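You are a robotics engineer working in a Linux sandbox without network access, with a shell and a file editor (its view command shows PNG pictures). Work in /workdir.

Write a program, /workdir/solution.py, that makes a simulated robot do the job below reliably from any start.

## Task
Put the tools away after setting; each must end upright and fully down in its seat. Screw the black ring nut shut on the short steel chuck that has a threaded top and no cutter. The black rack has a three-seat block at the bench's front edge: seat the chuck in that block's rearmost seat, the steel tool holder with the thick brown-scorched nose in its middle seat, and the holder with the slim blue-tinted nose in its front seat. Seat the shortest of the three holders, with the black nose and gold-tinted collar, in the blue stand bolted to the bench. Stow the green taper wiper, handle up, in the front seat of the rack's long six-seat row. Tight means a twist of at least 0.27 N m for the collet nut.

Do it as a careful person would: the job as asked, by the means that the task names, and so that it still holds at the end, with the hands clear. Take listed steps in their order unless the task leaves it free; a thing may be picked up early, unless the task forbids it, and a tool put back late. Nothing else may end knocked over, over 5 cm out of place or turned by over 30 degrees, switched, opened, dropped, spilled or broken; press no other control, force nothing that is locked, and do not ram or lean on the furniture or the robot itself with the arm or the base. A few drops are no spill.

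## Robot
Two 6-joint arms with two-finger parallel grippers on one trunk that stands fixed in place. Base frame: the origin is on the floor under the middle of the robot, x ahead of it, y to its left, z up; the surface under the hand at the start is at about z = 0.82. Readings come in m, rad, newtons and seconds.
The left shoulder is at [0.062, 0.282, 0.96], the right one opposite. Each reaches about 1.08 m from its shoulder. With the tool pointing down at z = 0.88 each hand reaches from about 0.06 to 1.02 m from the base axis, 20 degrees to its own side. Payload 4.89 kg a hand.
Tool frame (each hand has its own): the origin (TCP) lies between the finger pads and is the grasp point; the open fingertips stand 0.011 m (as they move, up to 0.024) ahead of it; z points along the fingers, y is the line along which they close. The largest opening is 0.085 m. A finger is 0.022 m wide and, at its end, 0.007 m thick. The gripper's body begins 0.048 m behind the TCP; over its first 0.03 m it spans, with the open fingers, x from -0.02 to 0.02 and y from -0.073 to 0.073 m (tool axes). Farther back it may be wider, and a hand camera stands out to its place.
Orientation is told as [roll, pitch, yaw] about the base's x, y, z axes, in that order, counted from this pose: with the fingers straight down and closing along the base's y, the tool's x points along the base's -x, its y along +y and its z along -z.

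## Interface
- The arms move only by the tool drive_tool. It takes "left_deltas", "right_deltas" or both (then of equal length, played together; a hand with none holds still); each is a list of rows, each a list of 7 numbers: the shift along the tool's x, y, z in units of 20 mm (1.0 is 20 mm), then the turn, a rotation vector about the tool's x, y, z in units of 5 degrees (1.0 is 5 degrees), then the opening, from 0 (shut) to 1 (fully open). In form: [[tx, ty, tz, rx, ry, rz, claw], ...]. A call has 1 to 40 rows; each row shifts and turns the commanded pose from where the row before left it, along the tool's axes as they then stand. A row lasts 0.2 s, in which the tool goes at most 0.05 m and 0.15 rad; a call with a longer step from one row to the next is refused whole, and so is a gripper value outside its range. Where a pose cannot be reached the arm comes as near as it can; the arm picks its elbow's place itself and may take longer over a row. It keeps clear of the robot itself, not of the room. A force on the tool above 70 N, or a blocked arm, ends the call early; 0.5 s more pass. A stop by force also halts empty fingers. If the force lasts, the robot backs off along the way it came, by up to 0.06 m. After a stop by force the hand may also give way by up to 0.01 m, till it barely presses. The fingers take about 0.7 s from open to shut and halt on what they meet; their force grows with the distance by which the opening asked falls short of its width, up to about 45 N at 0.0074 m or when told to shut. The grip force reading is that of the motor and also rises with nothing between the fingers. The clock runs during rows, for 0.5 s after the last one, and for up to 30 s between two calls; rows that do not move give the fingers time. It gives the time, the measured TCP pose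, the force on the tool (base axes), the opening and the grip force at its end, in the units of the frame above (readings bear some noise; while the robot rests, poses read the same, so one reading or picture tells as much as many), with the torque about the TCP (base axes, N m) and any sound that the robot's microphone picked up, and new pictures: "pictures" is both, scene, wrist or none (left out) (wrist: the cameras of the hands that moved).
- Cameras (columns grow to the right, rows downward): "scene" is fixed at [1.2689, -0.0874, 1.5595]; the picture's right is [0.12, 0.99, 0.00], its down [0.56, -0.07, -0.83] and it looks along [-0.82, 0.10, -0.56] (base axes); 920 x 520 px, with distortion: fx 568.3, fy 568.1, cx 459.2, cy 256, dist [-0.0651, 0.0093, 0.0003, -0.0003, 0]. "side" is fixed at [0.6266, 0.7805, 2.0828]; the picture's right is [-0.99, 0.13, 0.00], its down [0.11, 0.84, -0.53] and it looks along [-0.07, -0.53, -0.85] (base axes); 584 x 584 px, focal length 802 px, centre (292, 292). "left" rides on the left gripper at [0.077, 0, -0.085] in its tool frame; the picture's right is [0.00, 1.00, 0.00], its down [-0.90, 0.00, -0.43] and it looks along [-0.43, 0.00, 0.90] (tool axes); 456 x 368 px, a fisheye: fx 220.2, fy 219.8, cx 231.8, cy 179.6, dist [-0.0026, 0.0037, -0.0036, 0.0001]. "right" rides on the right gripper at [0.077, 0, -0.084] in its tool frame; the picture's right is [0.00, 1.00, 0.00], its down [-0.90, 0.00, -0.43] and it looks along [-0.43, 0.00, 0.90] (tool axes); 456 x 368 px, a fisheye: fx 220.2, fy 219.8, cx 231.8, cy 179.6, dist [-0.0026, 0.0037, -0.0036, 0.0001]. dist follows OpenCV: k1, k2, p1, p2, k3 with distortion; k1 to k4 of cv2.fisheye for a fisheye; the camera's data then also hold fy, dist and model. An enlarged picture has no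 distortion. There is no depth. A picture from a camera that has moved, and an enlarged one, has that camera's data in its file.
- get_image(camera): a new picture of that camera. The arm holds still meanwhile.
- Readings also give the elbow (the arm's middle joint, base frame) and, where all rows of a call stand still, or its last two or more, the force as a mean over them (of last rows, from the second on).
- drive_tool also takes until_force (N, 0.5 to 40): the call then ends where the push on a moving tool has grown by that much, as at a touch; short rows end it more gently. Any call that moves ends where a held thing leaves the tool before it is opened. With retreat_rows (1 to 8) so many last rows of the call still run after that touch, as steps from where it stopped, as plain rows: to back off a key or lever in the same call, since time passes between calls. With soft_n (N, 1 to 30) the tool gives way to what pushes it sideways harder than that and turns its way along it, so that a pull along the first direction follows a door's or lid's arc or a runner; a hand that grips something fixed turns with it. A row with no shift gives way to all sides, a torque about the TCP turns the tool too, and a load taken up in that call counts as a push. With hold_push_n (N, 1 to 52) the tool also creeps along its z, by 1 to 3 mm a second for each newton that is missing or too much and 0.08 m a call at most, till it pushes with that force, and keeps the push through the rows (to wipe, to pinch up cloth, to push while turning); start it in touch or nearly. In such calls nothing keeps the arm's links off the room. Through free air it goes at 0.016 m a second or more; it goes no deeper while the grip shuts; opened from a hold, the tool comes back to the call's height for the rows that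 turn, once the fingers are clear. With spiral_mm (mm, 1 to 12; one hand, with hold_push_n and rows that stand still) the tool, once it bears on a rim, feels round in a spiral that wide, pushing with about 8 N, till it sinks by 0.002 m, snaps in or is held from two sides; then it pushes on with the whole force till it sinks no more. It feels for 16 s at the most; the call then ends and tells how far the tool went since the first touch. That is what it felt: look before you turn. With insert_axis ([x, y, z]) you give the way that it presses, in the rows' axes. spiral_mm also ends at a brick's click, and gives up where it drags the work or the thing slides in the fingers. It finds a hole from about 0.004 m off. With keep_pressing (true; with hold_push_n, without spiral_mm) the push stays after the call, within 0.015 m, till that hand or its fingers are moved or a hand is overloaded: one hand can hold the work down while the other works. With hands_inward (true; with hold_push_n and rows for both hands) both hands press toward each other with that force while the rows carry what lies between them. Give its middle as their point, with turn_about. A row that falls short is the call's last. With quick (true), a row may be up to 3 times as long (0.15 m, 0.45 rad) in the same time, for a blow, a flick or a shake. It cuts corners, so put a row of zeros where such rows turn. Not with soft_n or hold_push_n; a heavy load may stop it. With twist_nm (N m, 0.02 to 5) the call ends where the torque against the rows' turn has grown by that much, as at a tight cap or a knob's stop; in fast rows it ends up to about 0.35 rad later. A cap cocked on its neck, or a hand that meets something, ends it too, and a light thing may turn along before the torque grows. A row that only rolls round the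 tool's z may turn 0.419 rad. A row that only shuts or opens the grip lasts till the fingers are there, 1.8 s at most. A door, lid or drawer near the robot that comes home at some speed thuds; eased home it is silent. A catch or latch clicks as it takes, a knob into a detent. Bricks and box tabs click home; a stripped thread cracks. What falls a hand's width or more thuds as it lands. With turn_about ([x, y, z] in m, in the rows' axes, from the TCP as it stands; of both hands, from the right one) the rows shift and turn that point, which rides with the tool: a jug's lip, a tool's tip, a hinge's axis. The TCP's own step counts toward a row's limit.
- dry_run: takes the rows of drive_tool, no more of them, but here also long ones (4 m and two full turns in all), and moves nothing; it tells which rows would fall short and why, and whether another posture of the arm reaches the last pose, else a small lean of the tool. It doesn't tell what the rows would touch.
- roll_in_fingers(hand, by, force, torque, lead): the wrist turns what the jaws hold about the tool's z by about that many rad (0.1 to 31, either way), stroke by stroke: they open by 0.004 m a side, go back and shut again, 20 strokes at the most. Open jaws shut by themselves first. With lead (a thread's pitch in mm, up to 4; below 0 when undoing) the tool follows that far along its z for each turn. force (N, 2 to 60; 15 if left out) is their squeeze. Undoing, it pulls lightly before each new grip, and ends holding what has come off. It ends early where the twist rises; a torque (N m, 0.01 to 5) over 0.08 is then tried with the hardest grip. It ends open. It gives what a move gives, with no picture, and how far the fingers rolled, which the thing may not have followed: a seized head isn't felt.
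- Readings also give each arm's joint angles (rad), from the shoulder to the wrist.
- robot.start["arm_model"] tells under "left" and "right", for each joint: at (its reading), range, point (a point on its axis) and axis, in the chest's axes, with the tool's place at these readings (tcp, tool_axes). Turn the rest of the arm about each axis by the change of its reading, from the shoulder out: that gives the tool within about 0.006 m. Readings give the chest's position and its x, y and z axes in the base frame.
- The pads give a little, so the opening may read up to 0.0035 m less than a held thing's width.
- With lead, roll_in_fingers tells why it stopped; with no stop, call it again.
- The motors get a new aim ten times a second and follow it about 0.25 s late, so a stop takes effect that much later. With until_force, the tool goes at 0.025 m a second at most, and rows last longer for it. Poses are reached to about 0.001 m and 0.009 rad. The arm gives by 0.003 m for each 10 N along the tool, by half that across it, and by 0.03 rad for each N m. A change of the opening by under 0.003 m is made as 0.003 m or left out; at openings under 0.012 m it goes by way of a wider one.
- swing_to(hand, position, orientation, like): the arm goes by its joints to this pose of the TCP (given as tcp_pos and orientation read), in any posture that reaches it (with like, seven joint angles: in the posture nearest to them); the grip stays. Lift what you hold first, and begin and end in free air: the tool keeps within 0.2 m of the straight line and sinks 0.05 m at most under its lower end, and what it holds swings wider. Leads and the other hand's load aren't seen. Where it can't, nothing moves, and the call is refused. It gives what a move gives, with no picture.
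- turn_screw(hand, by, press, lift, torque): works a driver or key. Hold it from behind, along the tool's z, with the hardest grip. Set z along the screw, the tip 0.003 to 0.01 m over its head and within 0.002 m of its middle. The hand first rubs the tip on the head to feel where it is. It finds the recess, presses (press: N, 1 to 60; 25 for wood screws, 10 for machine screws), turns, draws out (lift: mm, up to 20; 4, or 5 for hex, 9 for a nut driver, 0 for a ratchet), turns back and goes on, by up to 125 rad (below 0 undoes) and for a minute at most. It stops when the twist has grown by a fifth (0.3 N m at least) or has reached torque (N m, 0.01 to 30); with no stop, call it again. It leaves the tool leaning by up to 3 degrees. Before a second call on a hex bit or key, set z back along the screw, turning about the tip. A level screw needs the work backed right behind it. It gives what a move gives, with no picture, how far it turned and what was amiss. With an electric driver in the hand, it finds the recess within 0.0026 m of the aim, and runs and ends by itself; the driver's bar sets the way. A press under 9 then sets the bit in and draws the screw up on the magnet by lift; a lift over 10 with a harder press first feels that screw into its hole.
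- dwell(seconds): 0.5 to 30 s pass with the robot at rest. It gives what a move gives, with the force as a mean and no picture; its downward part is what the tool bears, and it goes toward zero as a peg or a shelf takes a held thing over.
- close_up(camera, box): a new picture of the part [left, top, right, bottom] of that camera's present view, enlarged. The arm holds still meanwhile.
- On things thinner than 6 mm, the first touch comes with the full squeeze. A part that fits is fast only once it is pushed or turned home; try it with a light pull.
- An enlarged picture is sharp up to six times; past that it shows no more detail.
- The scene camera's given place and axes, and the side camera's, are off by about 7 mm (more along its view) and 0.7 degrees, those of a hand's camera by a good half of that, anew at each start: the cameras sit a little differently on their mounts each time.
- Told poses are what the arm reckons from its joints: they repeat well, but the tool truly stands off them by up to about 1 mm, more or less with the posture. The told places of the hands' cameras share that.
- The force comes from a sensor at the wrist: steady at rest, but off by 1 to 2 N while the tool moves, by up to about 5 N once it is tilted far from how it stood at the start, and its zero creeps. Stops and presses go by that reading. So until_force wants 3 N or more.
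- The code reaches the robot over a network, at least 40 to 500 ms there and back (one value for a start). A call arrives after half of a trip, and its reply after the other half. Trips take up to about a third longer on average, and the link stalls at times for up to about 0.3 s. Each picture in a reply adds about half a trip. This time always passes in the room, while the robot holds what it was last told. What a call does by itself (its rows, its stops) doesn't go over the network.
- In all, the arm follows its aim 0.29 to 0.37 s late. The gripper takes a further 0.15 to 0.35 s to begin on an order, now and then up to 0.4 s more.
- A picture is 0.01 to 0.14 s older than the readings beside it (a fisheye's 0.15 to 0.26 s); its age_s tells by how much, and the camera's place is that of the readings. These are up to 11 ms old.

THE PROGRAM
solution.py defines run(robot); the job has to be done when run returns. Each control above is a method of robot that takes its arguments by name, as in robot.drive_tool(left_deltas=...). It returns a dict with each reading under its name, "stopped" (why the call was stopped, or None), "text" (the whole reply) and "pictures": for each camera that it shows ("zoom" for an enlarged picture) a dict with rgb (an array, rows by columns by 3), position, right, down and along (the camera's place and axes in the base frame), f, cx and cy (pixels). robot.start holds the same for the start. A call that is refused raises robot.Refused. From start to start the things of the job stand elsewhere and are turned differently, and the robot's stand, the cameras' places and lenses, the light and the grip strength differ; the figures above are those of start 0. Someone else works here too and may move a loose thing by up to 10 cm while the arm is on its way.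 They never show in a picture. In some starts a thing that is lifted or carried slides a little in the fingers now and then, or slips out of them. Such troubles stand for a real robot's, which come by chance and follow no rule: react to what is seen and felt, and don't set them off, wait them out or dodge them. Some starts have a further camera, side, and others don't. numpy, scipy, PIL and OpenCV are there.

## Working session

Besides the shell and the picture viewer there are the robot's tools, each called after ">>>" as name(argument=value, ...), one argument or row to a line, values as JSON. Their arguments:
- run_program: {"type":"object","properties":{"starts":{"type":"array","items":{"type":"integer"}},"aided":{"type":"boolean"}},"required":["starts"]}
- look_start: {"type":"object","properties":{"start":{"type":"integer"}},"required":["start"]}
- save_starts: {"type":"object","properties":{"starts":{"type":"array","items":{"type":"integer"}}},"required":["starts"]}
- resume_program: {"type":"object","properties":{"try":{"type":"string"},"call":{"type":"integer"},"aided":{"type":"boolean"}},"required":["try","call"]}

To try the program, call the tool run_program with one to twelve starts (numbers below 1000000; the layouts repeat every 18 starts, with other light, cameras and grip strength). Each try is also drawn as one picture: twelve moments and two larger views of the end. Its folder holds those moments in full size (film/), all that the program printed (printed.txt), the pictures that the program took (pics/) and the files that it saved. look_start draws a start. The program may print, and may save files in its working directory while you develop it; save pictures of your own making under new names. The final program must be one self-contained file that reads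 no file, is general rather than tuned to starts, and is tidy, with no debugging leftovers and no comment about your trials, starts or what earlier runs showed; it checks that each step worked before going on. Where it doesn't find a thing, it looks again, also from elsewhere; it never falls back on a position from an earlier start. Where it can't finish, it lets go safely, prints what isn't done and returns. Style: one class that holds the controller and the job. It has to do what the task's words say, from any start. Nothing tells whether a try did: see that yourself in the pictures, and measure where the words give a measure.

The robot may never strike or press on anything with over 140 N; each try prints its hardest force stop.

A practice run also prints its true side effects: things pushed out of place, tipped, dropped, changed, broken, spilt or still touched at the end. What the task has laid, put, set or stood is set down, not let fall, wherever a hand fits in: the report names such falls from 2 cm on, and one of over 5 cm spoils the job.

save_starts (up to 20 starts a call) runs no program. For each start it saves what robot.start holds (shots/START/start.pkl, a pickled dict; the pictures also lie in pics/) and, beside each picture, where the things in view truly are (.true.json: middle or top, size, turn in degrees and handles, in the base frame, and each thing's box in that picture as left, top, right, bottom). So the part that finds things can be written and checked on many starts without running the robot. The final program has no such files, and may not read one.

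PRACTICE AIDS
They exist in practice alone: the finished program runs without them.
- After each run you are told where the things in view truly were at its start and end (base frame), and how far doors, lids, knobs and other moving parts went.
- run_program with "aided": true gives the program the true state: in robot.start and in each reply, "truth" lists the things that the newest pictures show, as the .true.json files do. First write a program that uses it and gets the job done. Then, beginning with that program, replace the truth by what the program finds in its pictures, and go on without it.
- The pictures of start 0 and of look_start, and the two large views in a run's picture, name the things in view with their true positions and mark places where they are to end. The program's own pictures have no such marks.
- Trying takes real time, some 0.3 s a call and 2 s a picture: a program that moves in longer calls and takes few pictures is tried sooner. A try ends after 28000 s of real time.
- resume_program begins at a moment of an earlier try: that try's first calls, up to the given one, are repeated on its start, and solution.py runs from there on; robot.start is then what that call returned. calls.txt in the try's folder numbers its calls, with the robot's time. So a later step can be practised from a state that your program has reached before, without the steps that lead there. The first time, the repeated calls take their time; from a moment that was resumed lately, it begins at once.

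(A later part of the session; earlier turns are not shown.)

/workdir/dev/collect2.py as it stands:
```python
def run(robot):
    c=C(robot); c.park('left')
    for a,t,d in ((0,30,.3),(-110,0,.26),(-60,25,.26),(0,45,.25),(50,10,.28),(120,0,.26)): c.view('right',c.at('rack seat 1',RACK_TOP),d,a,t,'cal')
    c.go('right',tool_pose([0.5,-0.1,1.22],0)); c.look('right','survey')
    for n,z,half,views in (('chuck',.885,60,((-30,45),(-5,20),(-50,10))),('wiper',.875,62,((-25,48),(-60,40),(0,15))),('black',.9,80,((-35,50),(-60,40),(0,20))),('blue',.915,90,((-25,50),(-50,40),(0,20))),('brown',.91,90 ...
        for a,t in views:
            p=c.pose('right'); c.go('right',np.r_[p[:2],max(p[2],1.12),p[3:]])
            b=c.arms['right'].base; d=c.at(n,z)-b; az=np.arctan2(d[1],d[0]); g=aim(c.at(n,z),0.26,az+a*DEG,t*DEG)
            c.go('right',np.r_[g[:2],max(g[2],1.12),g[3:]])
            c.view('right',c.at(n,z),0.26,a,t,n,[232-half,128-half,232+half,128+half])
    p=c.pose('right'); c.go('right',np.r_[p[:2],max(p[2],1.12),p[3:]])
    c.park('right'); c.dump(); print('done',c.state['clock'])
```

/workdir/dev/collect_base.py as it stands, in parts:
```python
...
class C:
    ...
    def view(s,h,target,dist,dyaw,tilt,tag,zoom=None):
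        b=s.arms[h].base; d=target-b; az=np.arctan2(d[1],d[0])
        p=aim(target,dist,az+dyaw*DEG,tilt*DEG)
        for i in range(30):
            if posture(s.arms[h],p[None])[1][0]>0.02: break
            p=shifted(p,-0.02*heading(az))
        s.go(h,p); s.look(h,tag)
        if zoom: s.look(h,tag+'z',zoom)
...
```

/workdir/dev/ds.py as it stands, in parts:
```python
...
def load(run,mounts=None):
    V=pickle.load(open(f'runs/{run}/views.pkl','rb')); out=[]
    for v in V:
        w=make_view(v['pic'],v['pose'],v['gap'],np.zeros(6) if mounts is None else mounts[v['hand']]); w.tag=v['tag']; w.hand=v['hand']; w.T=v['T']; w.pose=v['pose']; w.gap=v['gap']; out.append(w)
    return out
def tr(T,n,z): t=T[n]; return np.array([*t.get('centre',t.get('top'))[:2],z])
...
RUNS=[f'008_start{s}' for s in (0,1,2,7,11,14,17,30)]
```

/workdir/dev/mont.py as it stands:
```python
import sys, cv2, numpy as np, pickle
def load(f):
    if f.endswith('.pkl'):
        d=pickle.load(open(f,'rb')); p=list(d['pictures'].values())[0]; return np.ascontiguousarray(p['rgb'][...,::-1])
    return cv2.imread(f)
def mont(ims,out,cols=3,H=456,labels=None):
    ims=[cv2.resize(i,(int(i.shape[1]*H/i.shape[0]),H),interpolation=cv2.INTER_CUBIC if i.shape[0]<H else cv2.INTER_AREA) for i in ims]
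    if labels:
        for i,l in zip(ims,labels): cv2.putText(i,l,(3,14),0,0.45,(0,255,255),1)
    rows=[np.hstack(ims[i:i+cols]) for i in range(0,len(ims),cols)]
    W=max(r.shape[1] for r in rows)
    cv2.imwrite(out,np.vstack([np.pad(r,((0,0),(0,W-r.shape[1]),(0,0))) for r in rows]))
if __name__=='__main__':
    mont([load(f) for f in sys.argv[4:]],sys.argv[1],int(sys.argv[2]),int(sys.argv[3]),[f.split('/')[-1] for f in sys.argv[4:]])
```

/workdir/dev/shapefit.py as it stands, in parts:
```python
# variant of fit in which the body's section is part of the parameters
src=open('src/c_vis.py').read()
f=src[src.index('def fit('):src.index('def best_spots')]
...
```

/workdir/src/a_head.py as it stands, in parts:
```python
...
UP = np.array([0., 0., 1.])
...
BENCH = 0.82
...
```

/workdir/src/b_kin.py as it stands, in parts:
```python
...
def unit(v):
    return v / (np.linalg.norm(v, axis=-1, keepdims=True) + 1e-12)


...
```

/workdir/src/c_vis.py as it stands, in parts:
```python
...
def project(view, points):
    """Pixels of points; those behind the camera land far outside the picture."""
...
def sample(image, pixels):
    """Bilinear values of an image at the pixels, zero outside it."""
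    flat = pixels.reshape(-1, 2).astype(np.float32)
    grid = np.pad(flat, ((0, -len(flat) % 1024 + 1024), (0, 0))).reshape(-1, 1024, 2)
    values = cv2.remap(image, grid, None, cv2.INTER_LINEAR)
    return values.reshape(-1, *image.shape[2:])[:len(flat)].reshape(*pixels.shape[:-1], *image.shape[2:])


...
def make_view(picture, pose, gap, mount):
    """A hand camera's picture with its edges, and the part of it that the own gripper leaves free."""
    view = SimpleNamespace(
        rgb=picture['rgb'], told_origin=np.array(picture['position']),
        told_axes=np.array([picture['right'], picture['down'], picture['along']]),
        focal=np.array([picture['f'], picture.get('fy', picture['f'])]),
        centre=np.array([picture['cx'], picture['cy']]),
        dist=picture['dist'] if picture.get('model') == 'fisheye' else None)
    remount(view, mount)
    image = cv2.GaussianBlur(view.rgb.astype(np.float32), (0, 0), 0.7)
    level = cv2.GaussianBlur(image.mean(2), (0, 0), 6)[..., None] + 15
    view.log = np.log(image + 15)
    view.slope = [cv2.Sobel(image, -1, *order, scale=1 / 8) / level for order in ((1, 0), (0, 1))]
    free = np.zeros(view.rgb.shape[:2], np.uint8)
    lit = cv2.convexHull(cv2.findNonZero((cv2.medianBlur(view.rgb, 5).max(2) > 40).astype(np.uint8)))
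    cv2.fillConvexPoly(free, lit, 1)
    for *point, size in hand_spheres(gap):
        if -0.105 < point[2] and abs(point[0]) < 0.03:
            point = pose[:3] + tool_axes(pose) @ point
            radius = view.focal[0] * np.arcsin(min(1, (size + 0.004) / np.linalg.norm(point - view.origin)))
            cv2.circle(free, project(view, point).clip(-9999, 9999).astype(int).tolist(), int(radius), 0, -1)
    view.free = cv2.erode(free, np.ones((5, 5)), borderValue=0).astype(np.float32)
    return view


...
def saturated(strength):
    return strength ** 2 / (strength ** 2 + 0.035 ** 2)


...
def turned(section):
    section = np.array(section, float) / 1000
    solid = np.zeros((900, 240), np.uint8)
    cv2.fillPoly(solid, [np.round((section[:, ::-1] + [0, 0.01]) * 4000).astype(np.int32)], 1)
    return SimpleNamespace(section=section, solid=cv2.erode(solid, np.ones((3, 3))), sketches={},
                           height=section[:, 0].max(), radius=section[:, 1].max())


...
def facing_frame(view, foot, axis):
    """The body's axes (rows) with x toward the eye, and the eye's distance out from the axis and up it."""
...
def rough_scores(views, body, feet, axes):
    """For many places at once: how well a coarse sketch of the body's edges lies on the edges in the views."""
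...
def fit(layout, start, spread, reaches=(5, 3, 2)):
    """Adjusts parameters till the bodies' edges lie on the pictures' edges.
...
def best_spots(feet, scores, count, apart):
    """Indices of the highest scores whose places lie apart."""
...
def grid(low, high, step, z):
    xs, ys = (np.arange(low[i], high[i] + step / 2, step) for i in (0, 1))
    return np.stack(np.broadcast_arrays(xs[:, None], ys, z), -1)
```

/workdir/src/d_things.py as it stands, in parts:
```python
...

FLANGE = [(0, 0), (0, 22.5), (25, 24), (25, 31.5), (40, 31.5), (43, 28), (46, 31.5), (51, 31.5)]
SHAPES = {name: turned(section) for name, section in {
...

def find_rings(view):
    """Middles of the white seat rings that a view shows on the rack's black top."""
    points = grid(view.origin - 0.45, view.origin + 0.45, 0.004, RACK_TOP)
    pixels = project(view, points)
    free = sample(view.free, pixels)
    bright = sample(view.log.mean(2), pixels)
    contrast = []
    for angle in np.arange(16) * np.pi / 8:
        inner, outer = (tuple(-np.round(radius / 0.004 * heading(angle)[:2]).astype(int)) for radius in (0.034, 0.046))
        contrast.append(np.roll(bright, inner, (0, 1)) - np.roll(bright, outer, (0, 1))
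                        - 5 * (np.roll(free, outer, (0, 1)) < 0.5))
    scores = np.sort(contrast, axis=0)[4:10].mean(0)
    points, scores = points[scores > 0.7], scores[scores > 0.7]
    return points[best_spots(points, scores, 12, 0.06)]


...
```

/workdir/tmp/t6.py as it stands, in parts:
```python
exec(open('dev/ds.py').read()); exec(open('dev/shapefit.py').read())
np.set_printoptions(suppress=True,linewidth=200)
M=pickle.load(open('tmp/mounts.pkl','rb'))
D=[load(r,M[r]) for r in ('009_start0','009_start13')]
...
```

View /workdir/tmp/m.png

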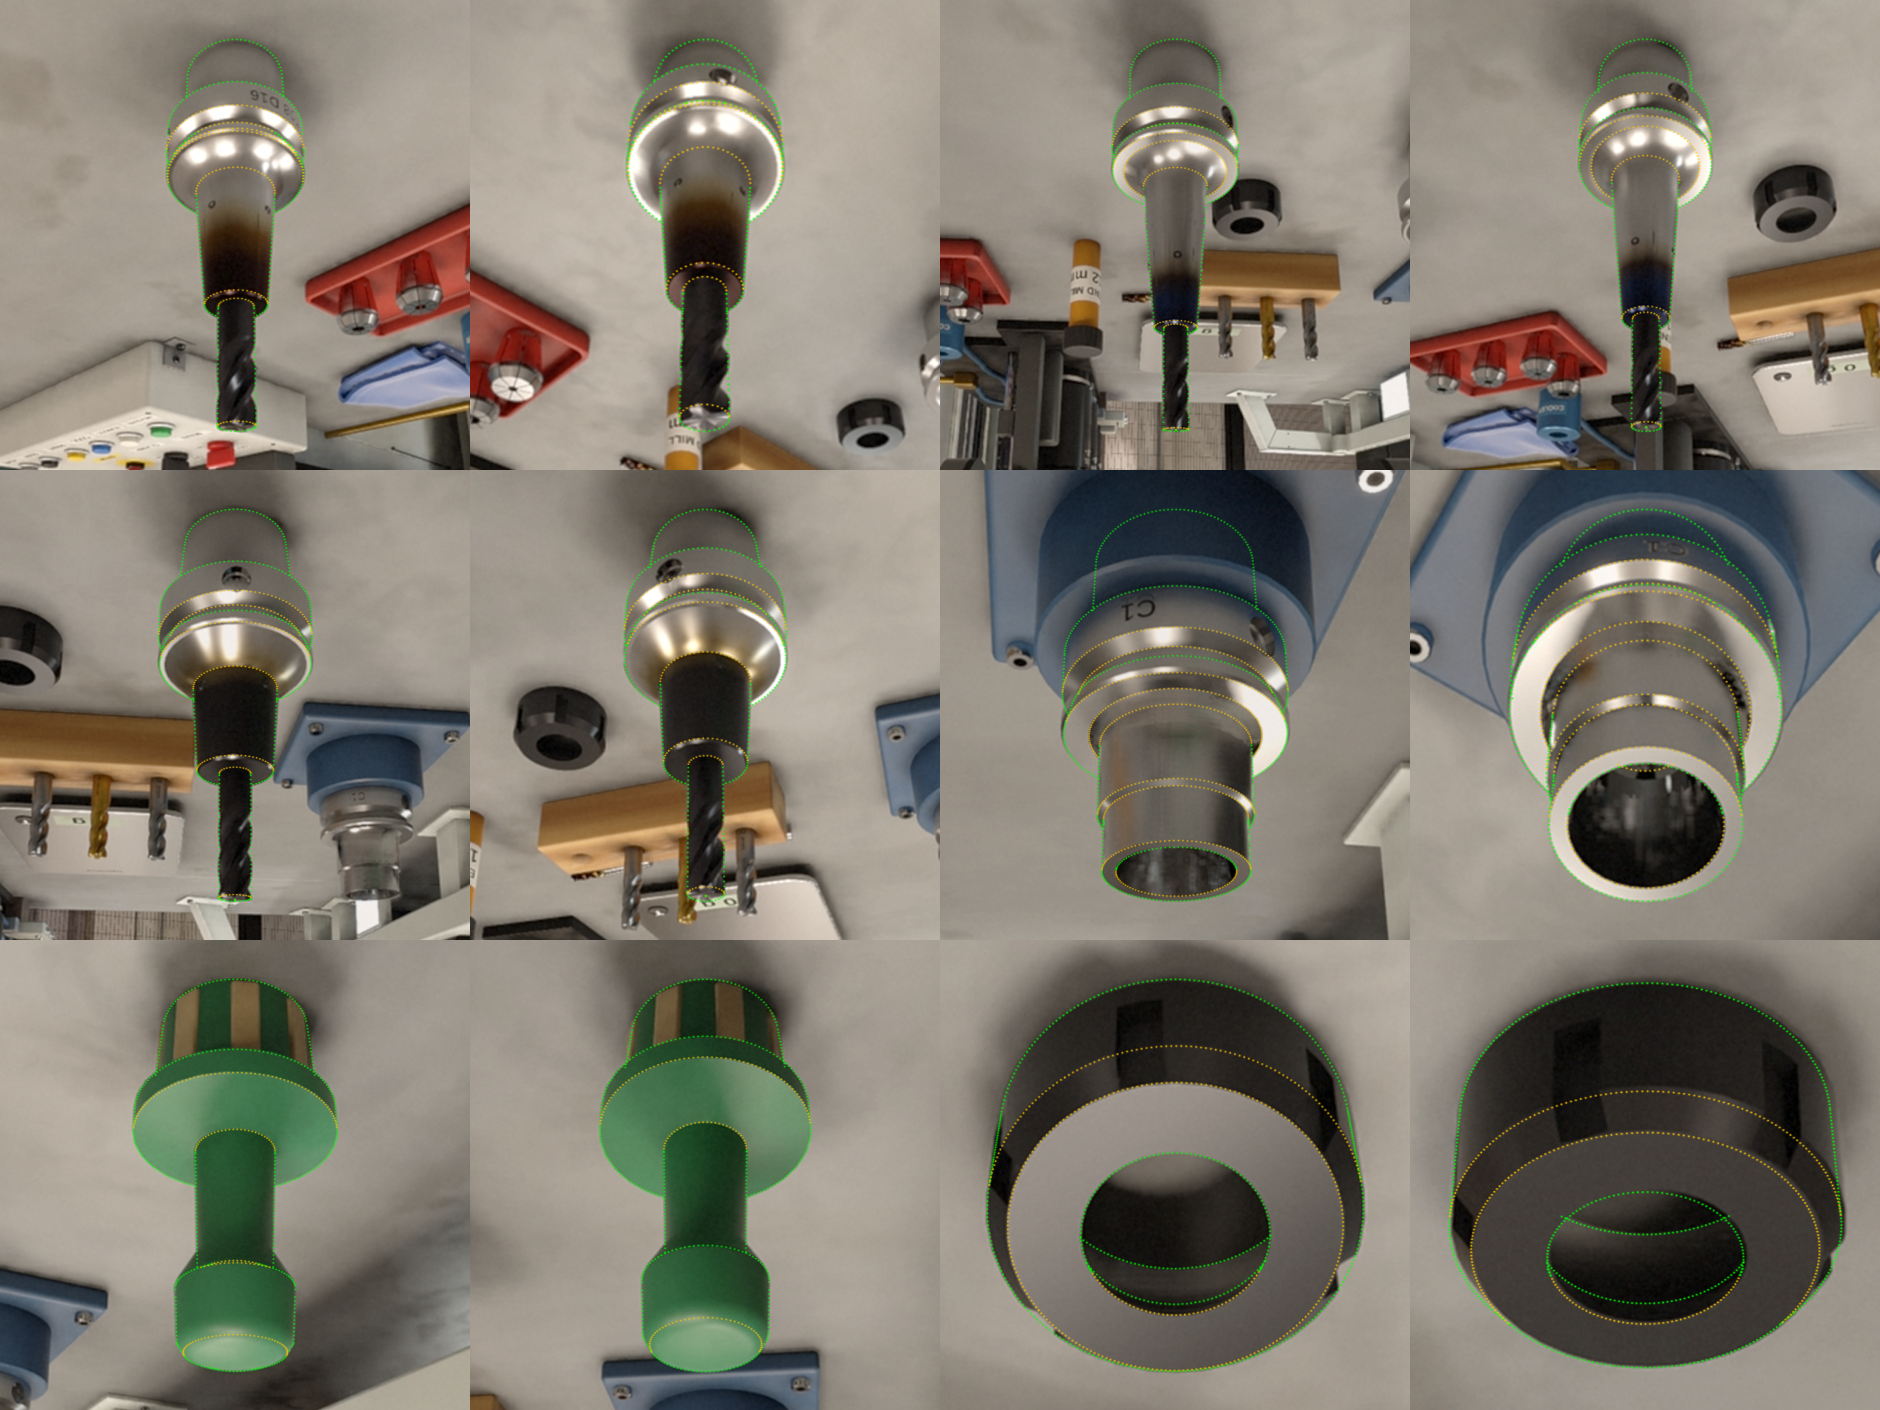

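```bash
cd /workdir; python - <<'E'
s=open('src/d_things.py').read()
old=s[s.index("FLANGE ="):s.index("def find_rings")]
new='''SHANK = [(0, 0), (0, 22.8), (32, 24)]
FLANGE = [(32.4, 31.4), (45.7, 31.5), (49, 27.4), (51.2, 27.4), (53.8, 31), (58, 30.9)]
NECK = [(58, 24), (60.5, 21), (81.7, 21)]
SECTIONS = {
    'seat': [(-0.6, 25.35), (-0.6, 38.75), (0, 38.75), (0, 25.35)],
    'nut': [(0, 18), (0, 24.6), (18.5, 24.8), (22.2, 21.9), (22.2, 12.3), (18, 12.3), (18, 18)],
    'bare chuck': [(32.4, 0)] + FLANGE + NECK + [(83, 19.4), (98, 19.5), (98, 15.8), (60, 12), (60, 0)],
    'brown': SHANK + FLANGE + [(66, 17.7), (122, 13.3), (122, 7.6), (174, 7.6), (174, 0)],
    'blue': SHANK + FLANGE + [(58, 25.5), (65, 15.6), (138, 9.8), (138, 5.6), (185, 5.6), (185, 0)],
    'black': SHANK + FLANGE + [(58, 29.6), (67.3, 17), (103.5, 14.9), (103.5, 5.9), (154, 5.9), (154, 0)],
    'wiper': [(0, 0), (0, 22), (30, 25), (30, 29.7), (37, 29.8), (42, 11.7), (81, 10.6), (85.5, 16.7), (101, 16),
              (104.5, 14.2), (107, 8), (107, 0)]}
SHAPES = {name: turned(section) for name, section in SECTIONS.items()}


'''
s=s.replace(old,new); open('src/d_things.py','w').write(s)
s=open('src/c_vis.py').read()
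s=s.replace("""    free = np.zeros(view.rgb""","""    view.busy = cv2.GaussianBlur(saturated(np.hypot(*view.slope).mean(2)), (0, 0), 3)
    free = np.zeros(view.rgb""")
open('src/c_vis.py','w').write(s)
E
cat > tmp/t7.py <<'E'
exec(open('dev/ds.py').read())
np.set_printoptions(suppress=True,linewidth=200)
M=pickle.load(open('tmp/mounts.pkl','rb'))
def busy(views,points):
    tot=0;cnt=0.3
    for v in views:
        px=project(v,points); f=sample(v.free,px); tot=tot+f*sample(v.busy,px); cnt=cnt+f
    return tot/cnt
for r in RUNS:
    V=load(r,M[r]); W=[v for v in V if v.tag=='survey']; T=W[-1].T; s2=tr(T,'rack seat 1',0)
    print(r,end=' ')
    for n in ('brown','blue','black','wiper','nut','bare chuck'):
        t=time.time(); b=SHAPES[n]; z=0.833 if n=='bare chuck' else 0.82
        P=tr(V[-1].T,n.replace('bare ',''),z)
        feet=grid(s2+[-0.1,-0.85,0],s2+[0.45,-0.08,0],0.004,z).reshape(-1,3)
        pre=np.min([busy(W,feet+UP*b.height*k) for k in (0.5,0.75,0.95)],0)
        i=np.linalg.norm(feet-P,axis=1).argmin(); rank=(pre>pre[i]).mean()
        feet=feet[np.argsort(-pre)[:5000]]
        sc=rough_scores(W,b,feet,UP+0*feet); res=[]
        for i in best_spots(feet,sc,4,0.02):
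            x,m,w=fit(lambda x:[(v,b,np.r_[x,z],UP) for v in W],feet[i,:2],[.005,.005],(3,2))
            res.append((m.sum()/(w.sum()+20),sc[i],np.linalg.norm(x-P[:2])*1000))
        good=[q for q in res if q[2]<8]; bad=[q for q in res if q[2]>=8]
        print(f'| {n[:5]} {rank:.2f}', '%.2f/%.2f e%.1f'%max(good) if good else 'MISS','(%.2f/%.2f)'%max(bad)[:2],end=' ')
    print(round(time.time()-t,1))
E
python tmp/t7.py
```

```text
008_start0 | brown 0.00 0.42/0.54 e1.9 (0.34/0.53) | blue 0.00 0.44/0.54 e1.5 (0.35/0.48) | black 0.01 0.43/0.54 e2.2 (0.38/0.50) | wiper 0.06 0.58/0.64 e1.7 (0.36/0.50) | nut 0.20 0.55/0.45 e2.0 (0.36/0.46) | bare  0.00 0.37/0.50 e2.1 (0.29/0.44) 0.7
008_start1 | brown 0.00 0.44/0.54 e0.6 (0.35/0.54) | blue 0.00 0.45/0.55 e1.0 (0.37/0.49) | black 0.01 0.43/0.55 e1.9 (0.40/0.49) | wiper 0.06 0.54/0.61 e1.8 (0.36/0.50) | nut 0.21 0.56/0.49 e1.2 (0.37/0.47) | bare  0.01 0.37/0.52 e1.5 (0.29/0.44) 0.7
008_start2 | brown 0.00 0.40/0.56 e2.5 (0.32/0.54) | blue 0.00 0.37/0.57 e2.7 (0.35/0.50) | black 0.02 0.34/0.50 e1.6 (0.36/0.50) | wiper 0.05 0.54/0.65 e2.0 (0.34/0.47) | nut 0.17 0.52/0.69 e2.7 (0.36/0.46) | bare  0.00 0.33/0.48 e2.0 (0.26/0.45) 0.5
008_start7 | brown 0.00 0.48/0.57 e1.8 (0.38/0.47) | blue 0.00 0.48/0.56 e1.4 (0.38/0.49) | black 0.03 0.49/0.58 e0.8 (0.42/0.50) | wiper 0.10 0.59/0.64 e1.3 (0.40/0.50) | nut 0.21 0.60/0.46 e1.3 (0.39/0.50) | bare  0.00 0.43/0.52 e0.4 (0.32/0.46) 0.6
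008_start11 | brown 0.00 0.35/0.50 e1.8 (0.34/0.55) | blue 0.00 0.42/0.57 e1.7 (0.34/0.48) | black 0.00 0.36/0.49 e1.4 (0.35/0.50) | wiper 0.07 0.52/0.59 e1.8 (0.32/0.45) | nut 0.21 0.54/0.50 e1.7 (0.37/0.45) | bare  0.00 0.34/0.49 e1.1 (0.28/0.45) 0.5
008_start14 | brown 0.00 0.42/0.52 e2.4 (0.36/0.57) | blue 0.00 0.47/0.59 e1.6 (0.35/0.46) | black 0.01 0.46/0.55 e2.4 (0.39/0.49) | wiper 0.06 0.60/0.62 e1.7 (0.39/0.50) | nut 0.20 0.57/0.46 e2.4 (0.37/0.48) | bare  0.01 0.40/0.51 e2.9 (0.30/0.45) 0.6
008_start17 | brown 0.00 0.42/0.53 e0.6 (0.36/0.55) | blue 0.00 0.44/0.54 e0.3 (0.35/0.48) | black 0.01 0.43/0.53 e0.8 (0.37/0.46) | wiper 0.07 0.54/0.63 e0.8 (0.37/0.49) | nut 0.21 0.56/0.44 e0.0 (0.38/0.48) | bare  0.01 0.39/0.54 e1.3 (0.27/0.42) 0.4
008_start30 | brown 0.00 0.45/0.58 e1.3 (0.37/0.54) | blue 0.00 0.44/0.58 e1.7 (0.39/0.53) | black 0.01 0.43/0.50 e2.3 (0.41/0.50) | wiper 0.07 0.59/0.65 e2.5 (0.34/0.49) | nut 0.19 0.56/0.68 e2.0 (0.34/0.47) | bare  0.01 0.39/0.51 e2.8 (0.30/0.44) 0.5
```

```bash
cd /workdir; cat > tmp/t8.py <<'E'
exec(open('dev/ds.py').read())
np.set_printoptions(suppress=True,linewidth=220,precision=2)
M=pickle.load(open('tmp/mounts.pkl','rb'))
st={}
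for r in RUNS:
    V=load(r,M[r]); s1=tr(V[-1].T,'rack seat 1',0)
    pts=grid(s1+[-0.06,-0.75,0],s1+[0.4,-0.1,0],0.01,BENCH).reshape(-1,3)
    for v in V:
        if v.tag in('cal','start'): continue
        px=project(v,pts); ok=(sample(v.free,px)>.9)&(sample(v.busy,px)<0.1)
        bench=np.median(sample(v.log,px[ok]),0)
        for n in ('brown','blue','black','wiper','nut'):
            P=tr(v.T,n,.82) if n in v.T else None
            if P is None: continue
            fr,out,up=facing_frame(v,P,UP); S=SHAPES[n].section; k=S[:,0].argmax()+1
            if out<0.06 or out>0.35: continue
            for h in np.arange(0.005,SHAPES[n].height,0.01):
                rr=np.interp(h,S[:k,0],S[:k,1]); p=project(v,P+fr[0]*rr+UP*h)
                if sample(v.free,p)>.9:
                    c=sample(v.log,p)-bench; st.setdefault((n,round(h*1000)),[]).append([c.mean(),c[0]-c[2],c[1]-(c[0]+c[2])/2])
for k in sorted(st):
    if k[1]>55 or k[0] in('nut','wiper'): print(k,*np.percentile(st[k],[10,50,90],axis=0).T)
r=RUNS[3]; V=load(r,M[r]); W=[v for v in V if v.tag=='survey']; S=tr(V[-1].T,'stand',0)
G=grid(S+[-0.45,-0.85,0],S+[0.45,0.25,0],0.002,BENCH); ims=[]
for v in (W[1],W[4]):
    im=sample(v.rgb,project(v,G))[...,::-1].copy()
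    for i in range(25,450,50): cv2.line(im,(0,i),(10,i),(0,255,255)); cv2.putText(im,'%.1f'%(i*.002-.45),(12,i+4),0,.4,(0,255,255))
    for i in range(25,550,50): cv2.line(im,(i,0),(i,10),(0,255,255)); cv2.putText(im,'%.1f'%(i*.002-.85),(i-14,22),0,.4,(0,255,255))
    ims.append(im)
mont(ims,'tmp/m.png',2,750)
E
python tmp/t8.py
```

```text
Traceback (most recent call last):
  File "/workdir/tmp/t8.py", line 19, in <module>
    if sample(v.free,p)>.9:
       ~~~~~~^^^^^^^^^^
  File "<string>", line 150, in sample
TypeError: reshape() takes exactly 1 argument (0 given)
```

View /workdir/tmp/m.png

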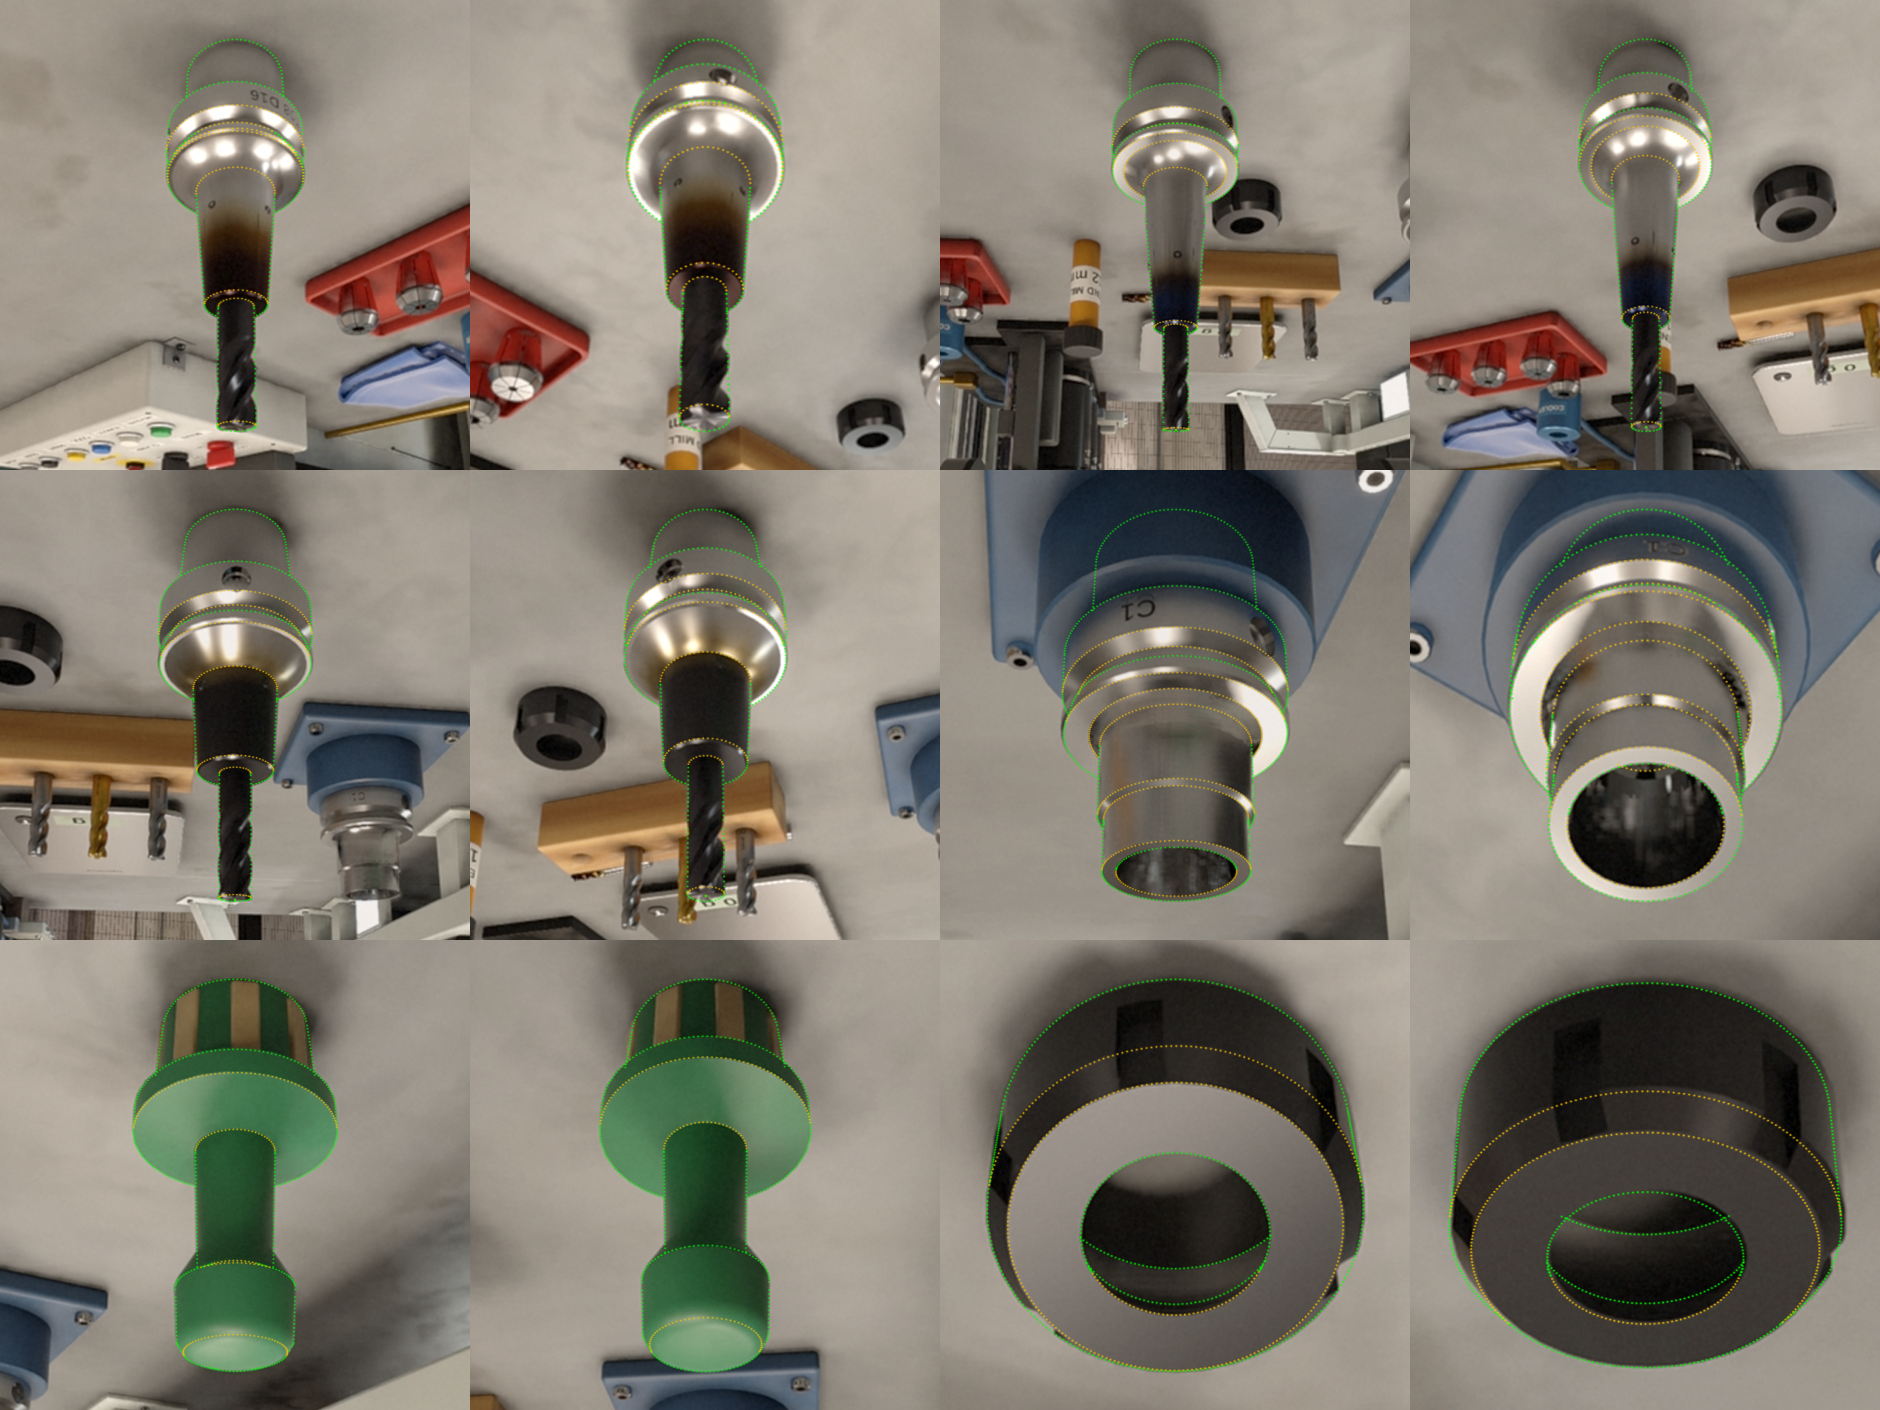

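```bash
cd /workdir; sed -i 's/\.reshape(\*pixels.shape\[:-1\], \*image.shape\[2:\])/.reshape(pixels.shape[:-1] + image.shape[2:])/' src/c_vis.py; python tmp/t8.py && echo ok
```

```text
('black', 65) [-1.12 -0.51  0.18] [0.16 0.35 0.46] [0.04 0.07 0.09]
('black', 75) [-1.97 -1.82 -1.42] [0.06 0.21 0.34] [-0.02  0.02  0.06]
('black', 85) [-1.95 -1.78 -1.52] [-0.09 -0.03  0.06] [-0.05 -0.02  0.01]
('black', 95) [-1.88 -1.68 -1.47] [-0.09 -0.03  0.03] [-0.03 -0.02  0.  ]
('black', 105) [-2.02 -1.76 -0.94] [-0.07 -0.01  0.05] [-0.04 -0.03 -0.01]
('black', 115) [-2.01 -1.82 -1.52] [-0.08 -0.02  0.04] [-0.05 -0.03 -0.01]
('black', 125) [-1.91 -1.75 -1.51] [-0.09 -0.03  0.05] [-0.05 -0.03 -0.01]
('black', 135) [-1.92 -1.72 -1.41] [-0.09 -0.03  0.04] [-0.05 -0.03 -0.  ]
('black', 145) [-1.96 -1.7  -1.37] [-0.1  -0.03  0.02] [-0.05 -0.03  0.  ]
('blue', 65) [-0.93 -0.69 -0.43] [-0.01  0.04  0.08] [-0.02 -0.01 -0.  ]
('blue', 75) [-0.88 -0.7  -0.41] [-0.03  0.01  0.04] [-0.02 -0.01 -0.  ]
('blue', 85) [-0.74 -0.57 -0.37] [-0.02 -0.    0.02] [-0.01 -0.01 -0.  ]
('blue', 95) [-0.69 -0.51 -0.36] [-0.02 -0.    0.02] [-0.01 -0.01 -0.  ]
('blue', 105) [-0.74 -0.59 -0.43] [-0.01  0.01  0.04] [-0.01 -0.    0.  ]
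('blue', 115) [-1.29 -1.07 -0.81] [0.07 0.14 0.17] [-0.03 -0.01  0.01]
('blue', 125) [-1.8  -1.61 -1.32] [-0.5  -0.36 -0.23] [-0.14 -0.12 -0.09]
('blue', 135) [-1.95 -1.75 -1.41] [-0.64 -0.56 -0.39] [-0.17 -0.15 -0.11]
('blue', 145) [-1.88 -1.7  -1.43] [-0.17 -0.07 -0.02] [-0.09 -0.05 -0.03]
('blue', 155) [-1.87 -1.69 -1.49] [-0.09 -0.04  0.01] [-0.06 -0.04 -0.02]
('blue', 165) [-1.9  -1.68 -1.18] [-0.11 -0.04  0.02] [-0.06 -0.04 -0.02]
('blue', 175) [-1.89 -1.72 -1.22] [-0.09 -0.03  0.02] [-0.04 -0.03 -0.01]
('brown', 65) [-0.92 -0.64 -0.4 ] [-0.02  0.04  0.08] [-0.02 -0.01 -0.01]
('brown', 75) [-0.86 -0.73 -0.55] [-0.01  0.02  0.07] [-0.01 -0.    0.  ]
('brown', 85) [-1.02 -0.88 -0.68] [0.15 0.21 0.3 ] [0.01 0.03 0.04]
('brown', 95) [-1.67 -1.51 -1.2 ] [0.44 0.64 0.76] [0.01 0.04 0.06]
('brown', 105) [-2.04 -1.91 -1.67] [0.26 0.41 0.56] [-0.09 -0.06 -0.01]
('brown', 115) [-2.17 -2.06 -1.85] [0.07 0.15 0.24] [-0.12 -0.08 -0.04]
('brown', 125) [-2.   -1.84 -1.62] [-0.04  0.02  0.11] [-0.08 -0.05 -0.03]
('brown', 135) [-1.87 -1.74 -1.53] [-0.07 -0.03  0.03] [-0.06 -0.04 -0.02]
('brown', 145) [-1.91 -1.68 -1.  ] [-0.12 -0.06  0.01] [-0.06 -0.04 -0.02]
('brown', 155) [-1.89 -1.67 -1.48] [-0.12 -0.06  0.02] [-0.06 -0.04 -0.02]
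('brown', 165) [-1.88 -1.66 -1.35] [-0.13 -0.06  0.01] [-0.06 -0.04 -0.02]
('nut', 5) [-1.81 -1.29 -0.6 ] [-0.05 -0.    0.04] [-0.02 -0.01  0.  ]
('nut', 15) [-1.92 -1.66 -1.04] [-0.09 -0.03  0.02] [-0.03 -0.01  0.  ]
('wiper', 5) [-1.42 -0.89 -0.54] [-0.09  0.11  0.26] [0.07 0.16 0.28]
('wiper', 15) [-1.53 -0.97 -0.5 ] [-0.14  0.06  0.33] [0.14 0.28 0.42]
('wiper', 25) [-1.25 -0.87 -0.37] [-0.18 -0.11  0.05] [0.26 0.33 0.47]
('wiper', 35) [-1.18 -0.83 -0.47] [-0.21 -0.12 -0.04] [0.23 0.35 0.48]
('wiper', 45) [-1.52 -1.18 -0.85] [-0.36 -0.27 -0.19] [0.42 0.56 0.65]
('wiper', 55) [-1.55 -1.36 -1.15] [-0.4  -0.34 -0.25] [0.49 0.62 0.66]
('wiper', 65) [-1.48 -1.3  -1.07] [-0.38 -0.32 -0.26] [0.49 0.59 0.63]
('wiper', 75) [-1.42 -1.24 -0.99] [-0.35 -0.29 -0.25] [0.47 0.55 0.59]
('wiper', 85) [-1.36 -1.18 -0.99] [-0.35 -0.29 -0.25] [0.48 0.54 0.57]
('wiper', 95) [-1.29 -1.07 -0.94] [-0.39 -0.33 -0.29] [0.51 0.57 0.61]
('wiper', 105) [-0.51 -0.37 -0.24] [-0.21 -0.17 -0.13] [0.29 0.34 0.39]
ok
```

View /workdir/tmp/m.png

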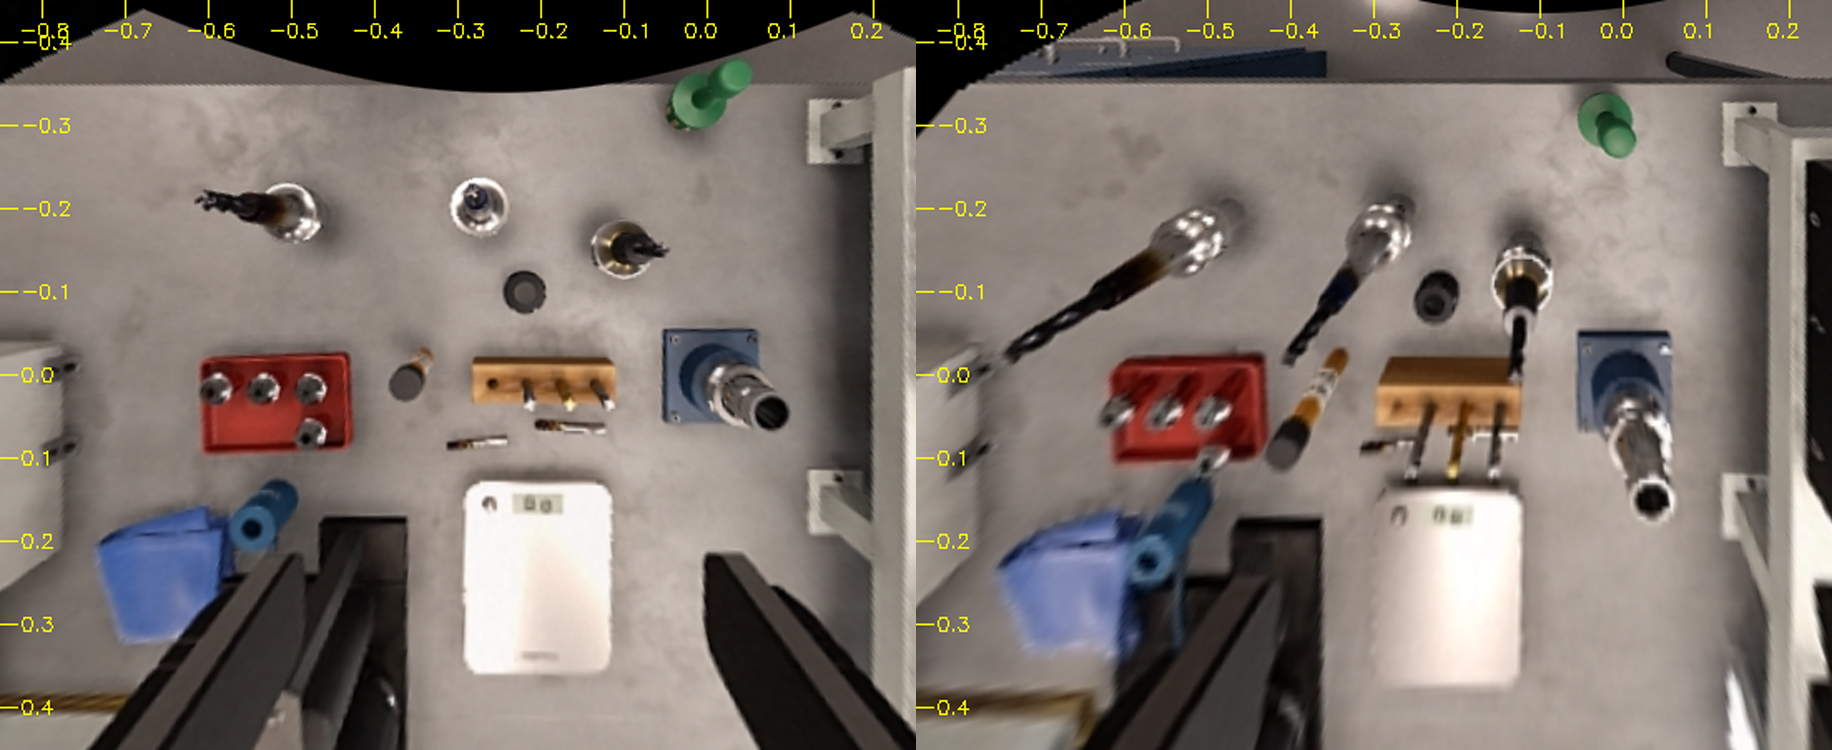

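```bash
cd /workdir; cat >> src/c_vis.py <<'E'


def ramp(value, low, high):
    return np.clip((value - low) / (high - low), 0, 1).astype(np.float32)


def read_colours(view, bench_points):
    """Adds maps of the colours that matter to a view, each judged against the bare bench in the same picture."""
    pixels = project(view, bench_points)
    pixels = pixels[(sample(view.free, pixels) > 0.9) & (sample(view.busy, pixels) < 0.1)]
    usable = len(pixels) > 50
    red, green, blue = np.moveaxis(
        view.log - np.median(sample(view.log, pixels) if usable else view.log[view.free > 0], axis=0), 2, 0)
    light, warm, leafy = (red + green + blue) / 3, red - blue, green - (red + blue) / 2
    grey = ramp(np.abs(warm), 0.35, 0.2) * ramp(leafy, 0.25, 0.12)
    view.colours = {'dark': ramp(light, -0.6, -1.1) * grey, 'steel': ramp(light, -1.35, -0.95) * grey,
                    'brown': ramp(warm, 0.1, 0.28) * ramp(light, -0.5, -0.9),
                    'blue': ramp(warm, -0.1, -0.28) * ramp(leafy, 0.2, 0.1), 'green': ramp(leafy, 0.12, 0.25)}
    view.bare = (usable & (np.abs(warm) < 0.12) & (np.abs(leafy) < 0.08) & (-0.6 < light) & (light < 0.3)
                 & (view.busy < 0.15) & (view.free > 0)).astype(np.float32)
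    return view


def colour_match(views, mark, feet, axes):
    """For many places at once: the share of the views that show a mark's colour where the body would have it."""
    colour, height, radius = mark
    total, weights = np.zeros(len(feet)), np.full(len(feet), 0.1)
    for view in views:
        middle = feet + axes * height / 1000
        eye = unit(view.origin - middle)
        side = eye - (eye * axes).sum(1, keepdims=True) * axes
        pixels = project(view, middle + unit(side) * radius / 1000)
        weight = sample(view.free, pixels) * ramp(np.linalg.norm(side, axis=1), 0.1, 0.5)
        total += weight * sample(view.colours[colour], pixels)
        weights += weight
    return total / weights
E
python - <<'E'
s=open('/workdir/src/d_things.py').read()
s=s.replace('''SHAPES = {''','''# Marks that tell the things apart: (colour, height, radius) in mm, the most telling first.
MARKS = {
    'nut': [('dark', 15, 24), ('dark', 8, 24), ('dark', 19, -19)],
    'bare chuck': [('blue', 15, 40), ('blue', 30, 38), ('steel', 70, 21), ('steel', 90, 19)],
    'brown': [('brown', 97, 15), ('dark', 150, 7), ('dark', 132, 7), ('dark', 166, 7), ('steel', 70, 17)],
    'blue': [('blue', 130, 10), ('dark', 152, 5), ('dark', 175, 5), ('steel', 98, 13), ('steel', 75, 15)],
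    'black': [('dark', 128, 5), ('dark', 92, 15), ('dark', 80, 16), ('dark', 146, 5), ('steel', 47, 30)],
    'wiper': [('green', 94, 16), ('green', 60, 11), ('green', 39, 22)]}
SHAPES = {''')
s+='''

def colour_scores(views, name, feet, axes):
    scores, live = np.ones(len(feet)), np.arange(len(feet))
    for mark in MARKS[name]:
        scores[live] *= colour_match(views, mark, feet[live], axes[live])
        live = live[scores[live] > 0.02]
    scores[scores <= 0.02] = 0
    return scores ** (1 / len(MARKS[name]))


def placed(views, name, foot, axis, spread, reaches=(5, 3, 2)):
    """A thing's place, fitted to the views from a first guess; spread is (sideways, in height, in tilt)."""
    across = unit(np.cross(axis, [0.6, 0.8, 0] if abs(axis[2]) > 0.7 else UP))
    middle = SHAPES[name].height / 2

    def place(x):
        leaning = unit(axis + x[3] * across + x[4] * np.cross(axis, across))
        return foot + x[:3] + middle * (axis - leaning), leaning

    x, matched, visible = fit(lambda x: [(view, SHAPES[name], *place(x)) for view in views], np.zeros(5),
                              np.take(spread, [0, 0, 1, 2, 2]), reaches)
    foot, axis = place(x)
    return SimpleNamespace(name=name, foot=foot, axis=axis, edges=matched.sum() / (visible.sum() + 20))


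def search(views, name, feet, axes, spread):
    """The best fitting of many possible places of a thing, with a score from 0 to 1; None if no colours agree."""
    colours = colour_scores(views, name, feet, axes)
    best = np.argsort(-colours)[:2500]
    best = best[colours[best] > 0]
    feet, axes = feet[best], axes[best]
    scores = colours[best] * rough_scores(views, SHAPES[name], feet, axes) if len(best) else np.zeros(0)
    found = [placed(views, name, feet[i], axes[i], spread) for i in best_spots(np.c_[feet, axes * 0.05], scores, 4, 0.012)]
    for thing in found:
        thing.score = thing.edges * colour_scores(views, name, thing.foot[None], thing.axis[None])[0]
    return max(found, key=lambda thing: thing.score, default=None)


def carve(views, cells, top=0.4):
    """How high something stands on each cell of the bench: up to where some view first sees bare bench past it."""
    heights = np.zeros(len(cells))
    live = np.arange(len(cells))
    for z in np.arange(0.005, top, 0.01):
        clear = np.zeros(len(live))
        for view in views:
            clear += sample(view.bare, project(view, cells[live] + z * UP))
        live = live[clear < 0.9]
        heights[live] = z + 0.005
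    return heights
'''
open('/workdir/src/d_things.py','w').write(s)
E
cat > tmp/t9.py <<'E'
exec(open('dev/ds.py').read())
np.set_printoptions(suppress=True,linewidth=200)
M=pickle.load(open('tmp/mounts.pkl','rb')); ims=[]
for r in RUNS:
    V=load(r,M[r]); W=[v for v in V if v.tag=='survey']; T=W[-1].T; s1=tr(T,'rack seat 1',0)
    pts=grid(s1+[-0.06,-0.75,0],s1+[0.4,-0.1,0],0.01,BENCH).reshape(-1,3)
    for v in V: read_colours(v,pts)
    print(r,end=' '); t=time.time()
    for n in ('brown','blue','black','wiper','nut','bare chuck'):
        z=0.833 if n=='bare chuck' else 0.82
        P=tr(V[-1].T,n.replace('bare ',''),z)
        feet=grid(s1+[-0.1,-0.85,0],s1+[0.45,-0.08,0],0.004,z).reshape(-1,3)
        a=search(W,n,feet,UP+0*feet,(0.005,1e-4,1e-4))
        feet=feet[np.linalg.norm(feet-P,axis=1)>0.03]; b=search(W,n,feet,UP+0*feet,(0.005,1e-4,1e-4))
        print(f'| {n[:5]} {a.score:.2f} e{np.linalg.norm(a.foot-P)*1000:.1f}',f'({b.score:.2f} d{np.linalg.norm(b.foot-P)*1000:.0f})' if b else '()',end=' ')
    cells=grid(s1+[-0.08,-1.0,0],s1+[0.6,-0.03,0],0.01,BENCH)
    H=carve([v for v in V if v.tag in('start','cal','survey')],cells.reshape(-1,3)).reshape(cells.shape[:2])
    ims.append(cv2.resize(cv2.applyColorMap((H/0.25*255).clip(0,255).astype('u1'),cv2.COLORMAP_TURBO),None,fx=5,fy=5,interpolation=0))
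    print(round(time.time()-t,1))
mont(ims,'tmp/m.png',4,345)
E
python tmp/t9.py
```

```text
008_start0 | brown 0.40 e1.9 (0.00 d371) | blue 0.42 e1.5 (0.08 d438) | black 0.41 e2.2 (0.13 d529) | wiper 0.57 e1.7 (0.09 d27) | nut 0.35 e2.0 (0.22 d336) | bare  0.36 e1.9 (0.20 d26) 3.7
008_start1 | brown 0.40 e0.7 (0.00 d327) | blue 0.43 e1.0 (0.09 d463) | black 0.42 e1.9 (0.14 d550) | wiper 0.53 e1.8 (0.10 d30) | nut 0.41 e1.2 (0.21 d336) | bare  0.31 e2.1 (0.17 d34) 3.2
008_start2 | brown 0.38 e2.5 () | blue 0.36 e2.7 (0.07 d456) | black 0.33 e1.6 (0.19 d242) | wiper 0.52 e2.1 (0.08 d27) | nut 0.23 e2.8 (0.21 d334) | bare  0.33 e1.3 (0.14 d36) 3.4
008_start7 | brown 0.42 e1.8 (0.07 d316) | blue 0.47 e1.4 (0.09 d429) | black 0.48 e0.8 (0.15 d504) | wiper 0.58 e1.3 (0.10 d29) | nut 0.46 e1.2 (0.23 d335) | bare  0.42 e0.4 (0.20 d31) 3.6
008_start11 | brown 0.34 e1.6 () | blue 0.41 e1.7 (0.07 d455) | black 0.35 e1.4 (0.13 d575) | wiper 0.51 e1.9 (0.09 d30) | nut 0.38 e1.8 (0.18 d336) | bare  0.32 e1.1 (0.14 d38) 3.3
008_start14 | brown 0.38 e2.2 (0.00 d336) | blue 0.45 e1.6 (0.10 d457) | black 0.44 e2.4 (0.14 d459) | wiper 0.58 e1.7 (0.08 d29) | nut 0.40 e2.5 (0.20 d337) | bare  0.39 e2.9 (0.16 d39) 3.4
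008_start17 | brown 0.41 e0.5 (0.00 d225) | blue 0.43 e0.3 (0.08 d422) | black 0.42 e0.9 (0.18 d241) | wiper 0.53 e0.7 (0.08 d28) | nut 0.29 e0.0 (0.20 d335) | bare  0.38 e0.9 (0.15 d35) 3.4
008_start30 | brown 0.44 e1.3 (0.00 d306) | blue 0.43 e1.6 (0.08 d340) | black 0.39 e2.2 (0.14 d443) | wiper 0.57 e2.5 (0.09 d29) | nut 0.31 e2.0 (0.18 d368) | bare  0.38 e2.8 (0.17 d34) 3.6
```

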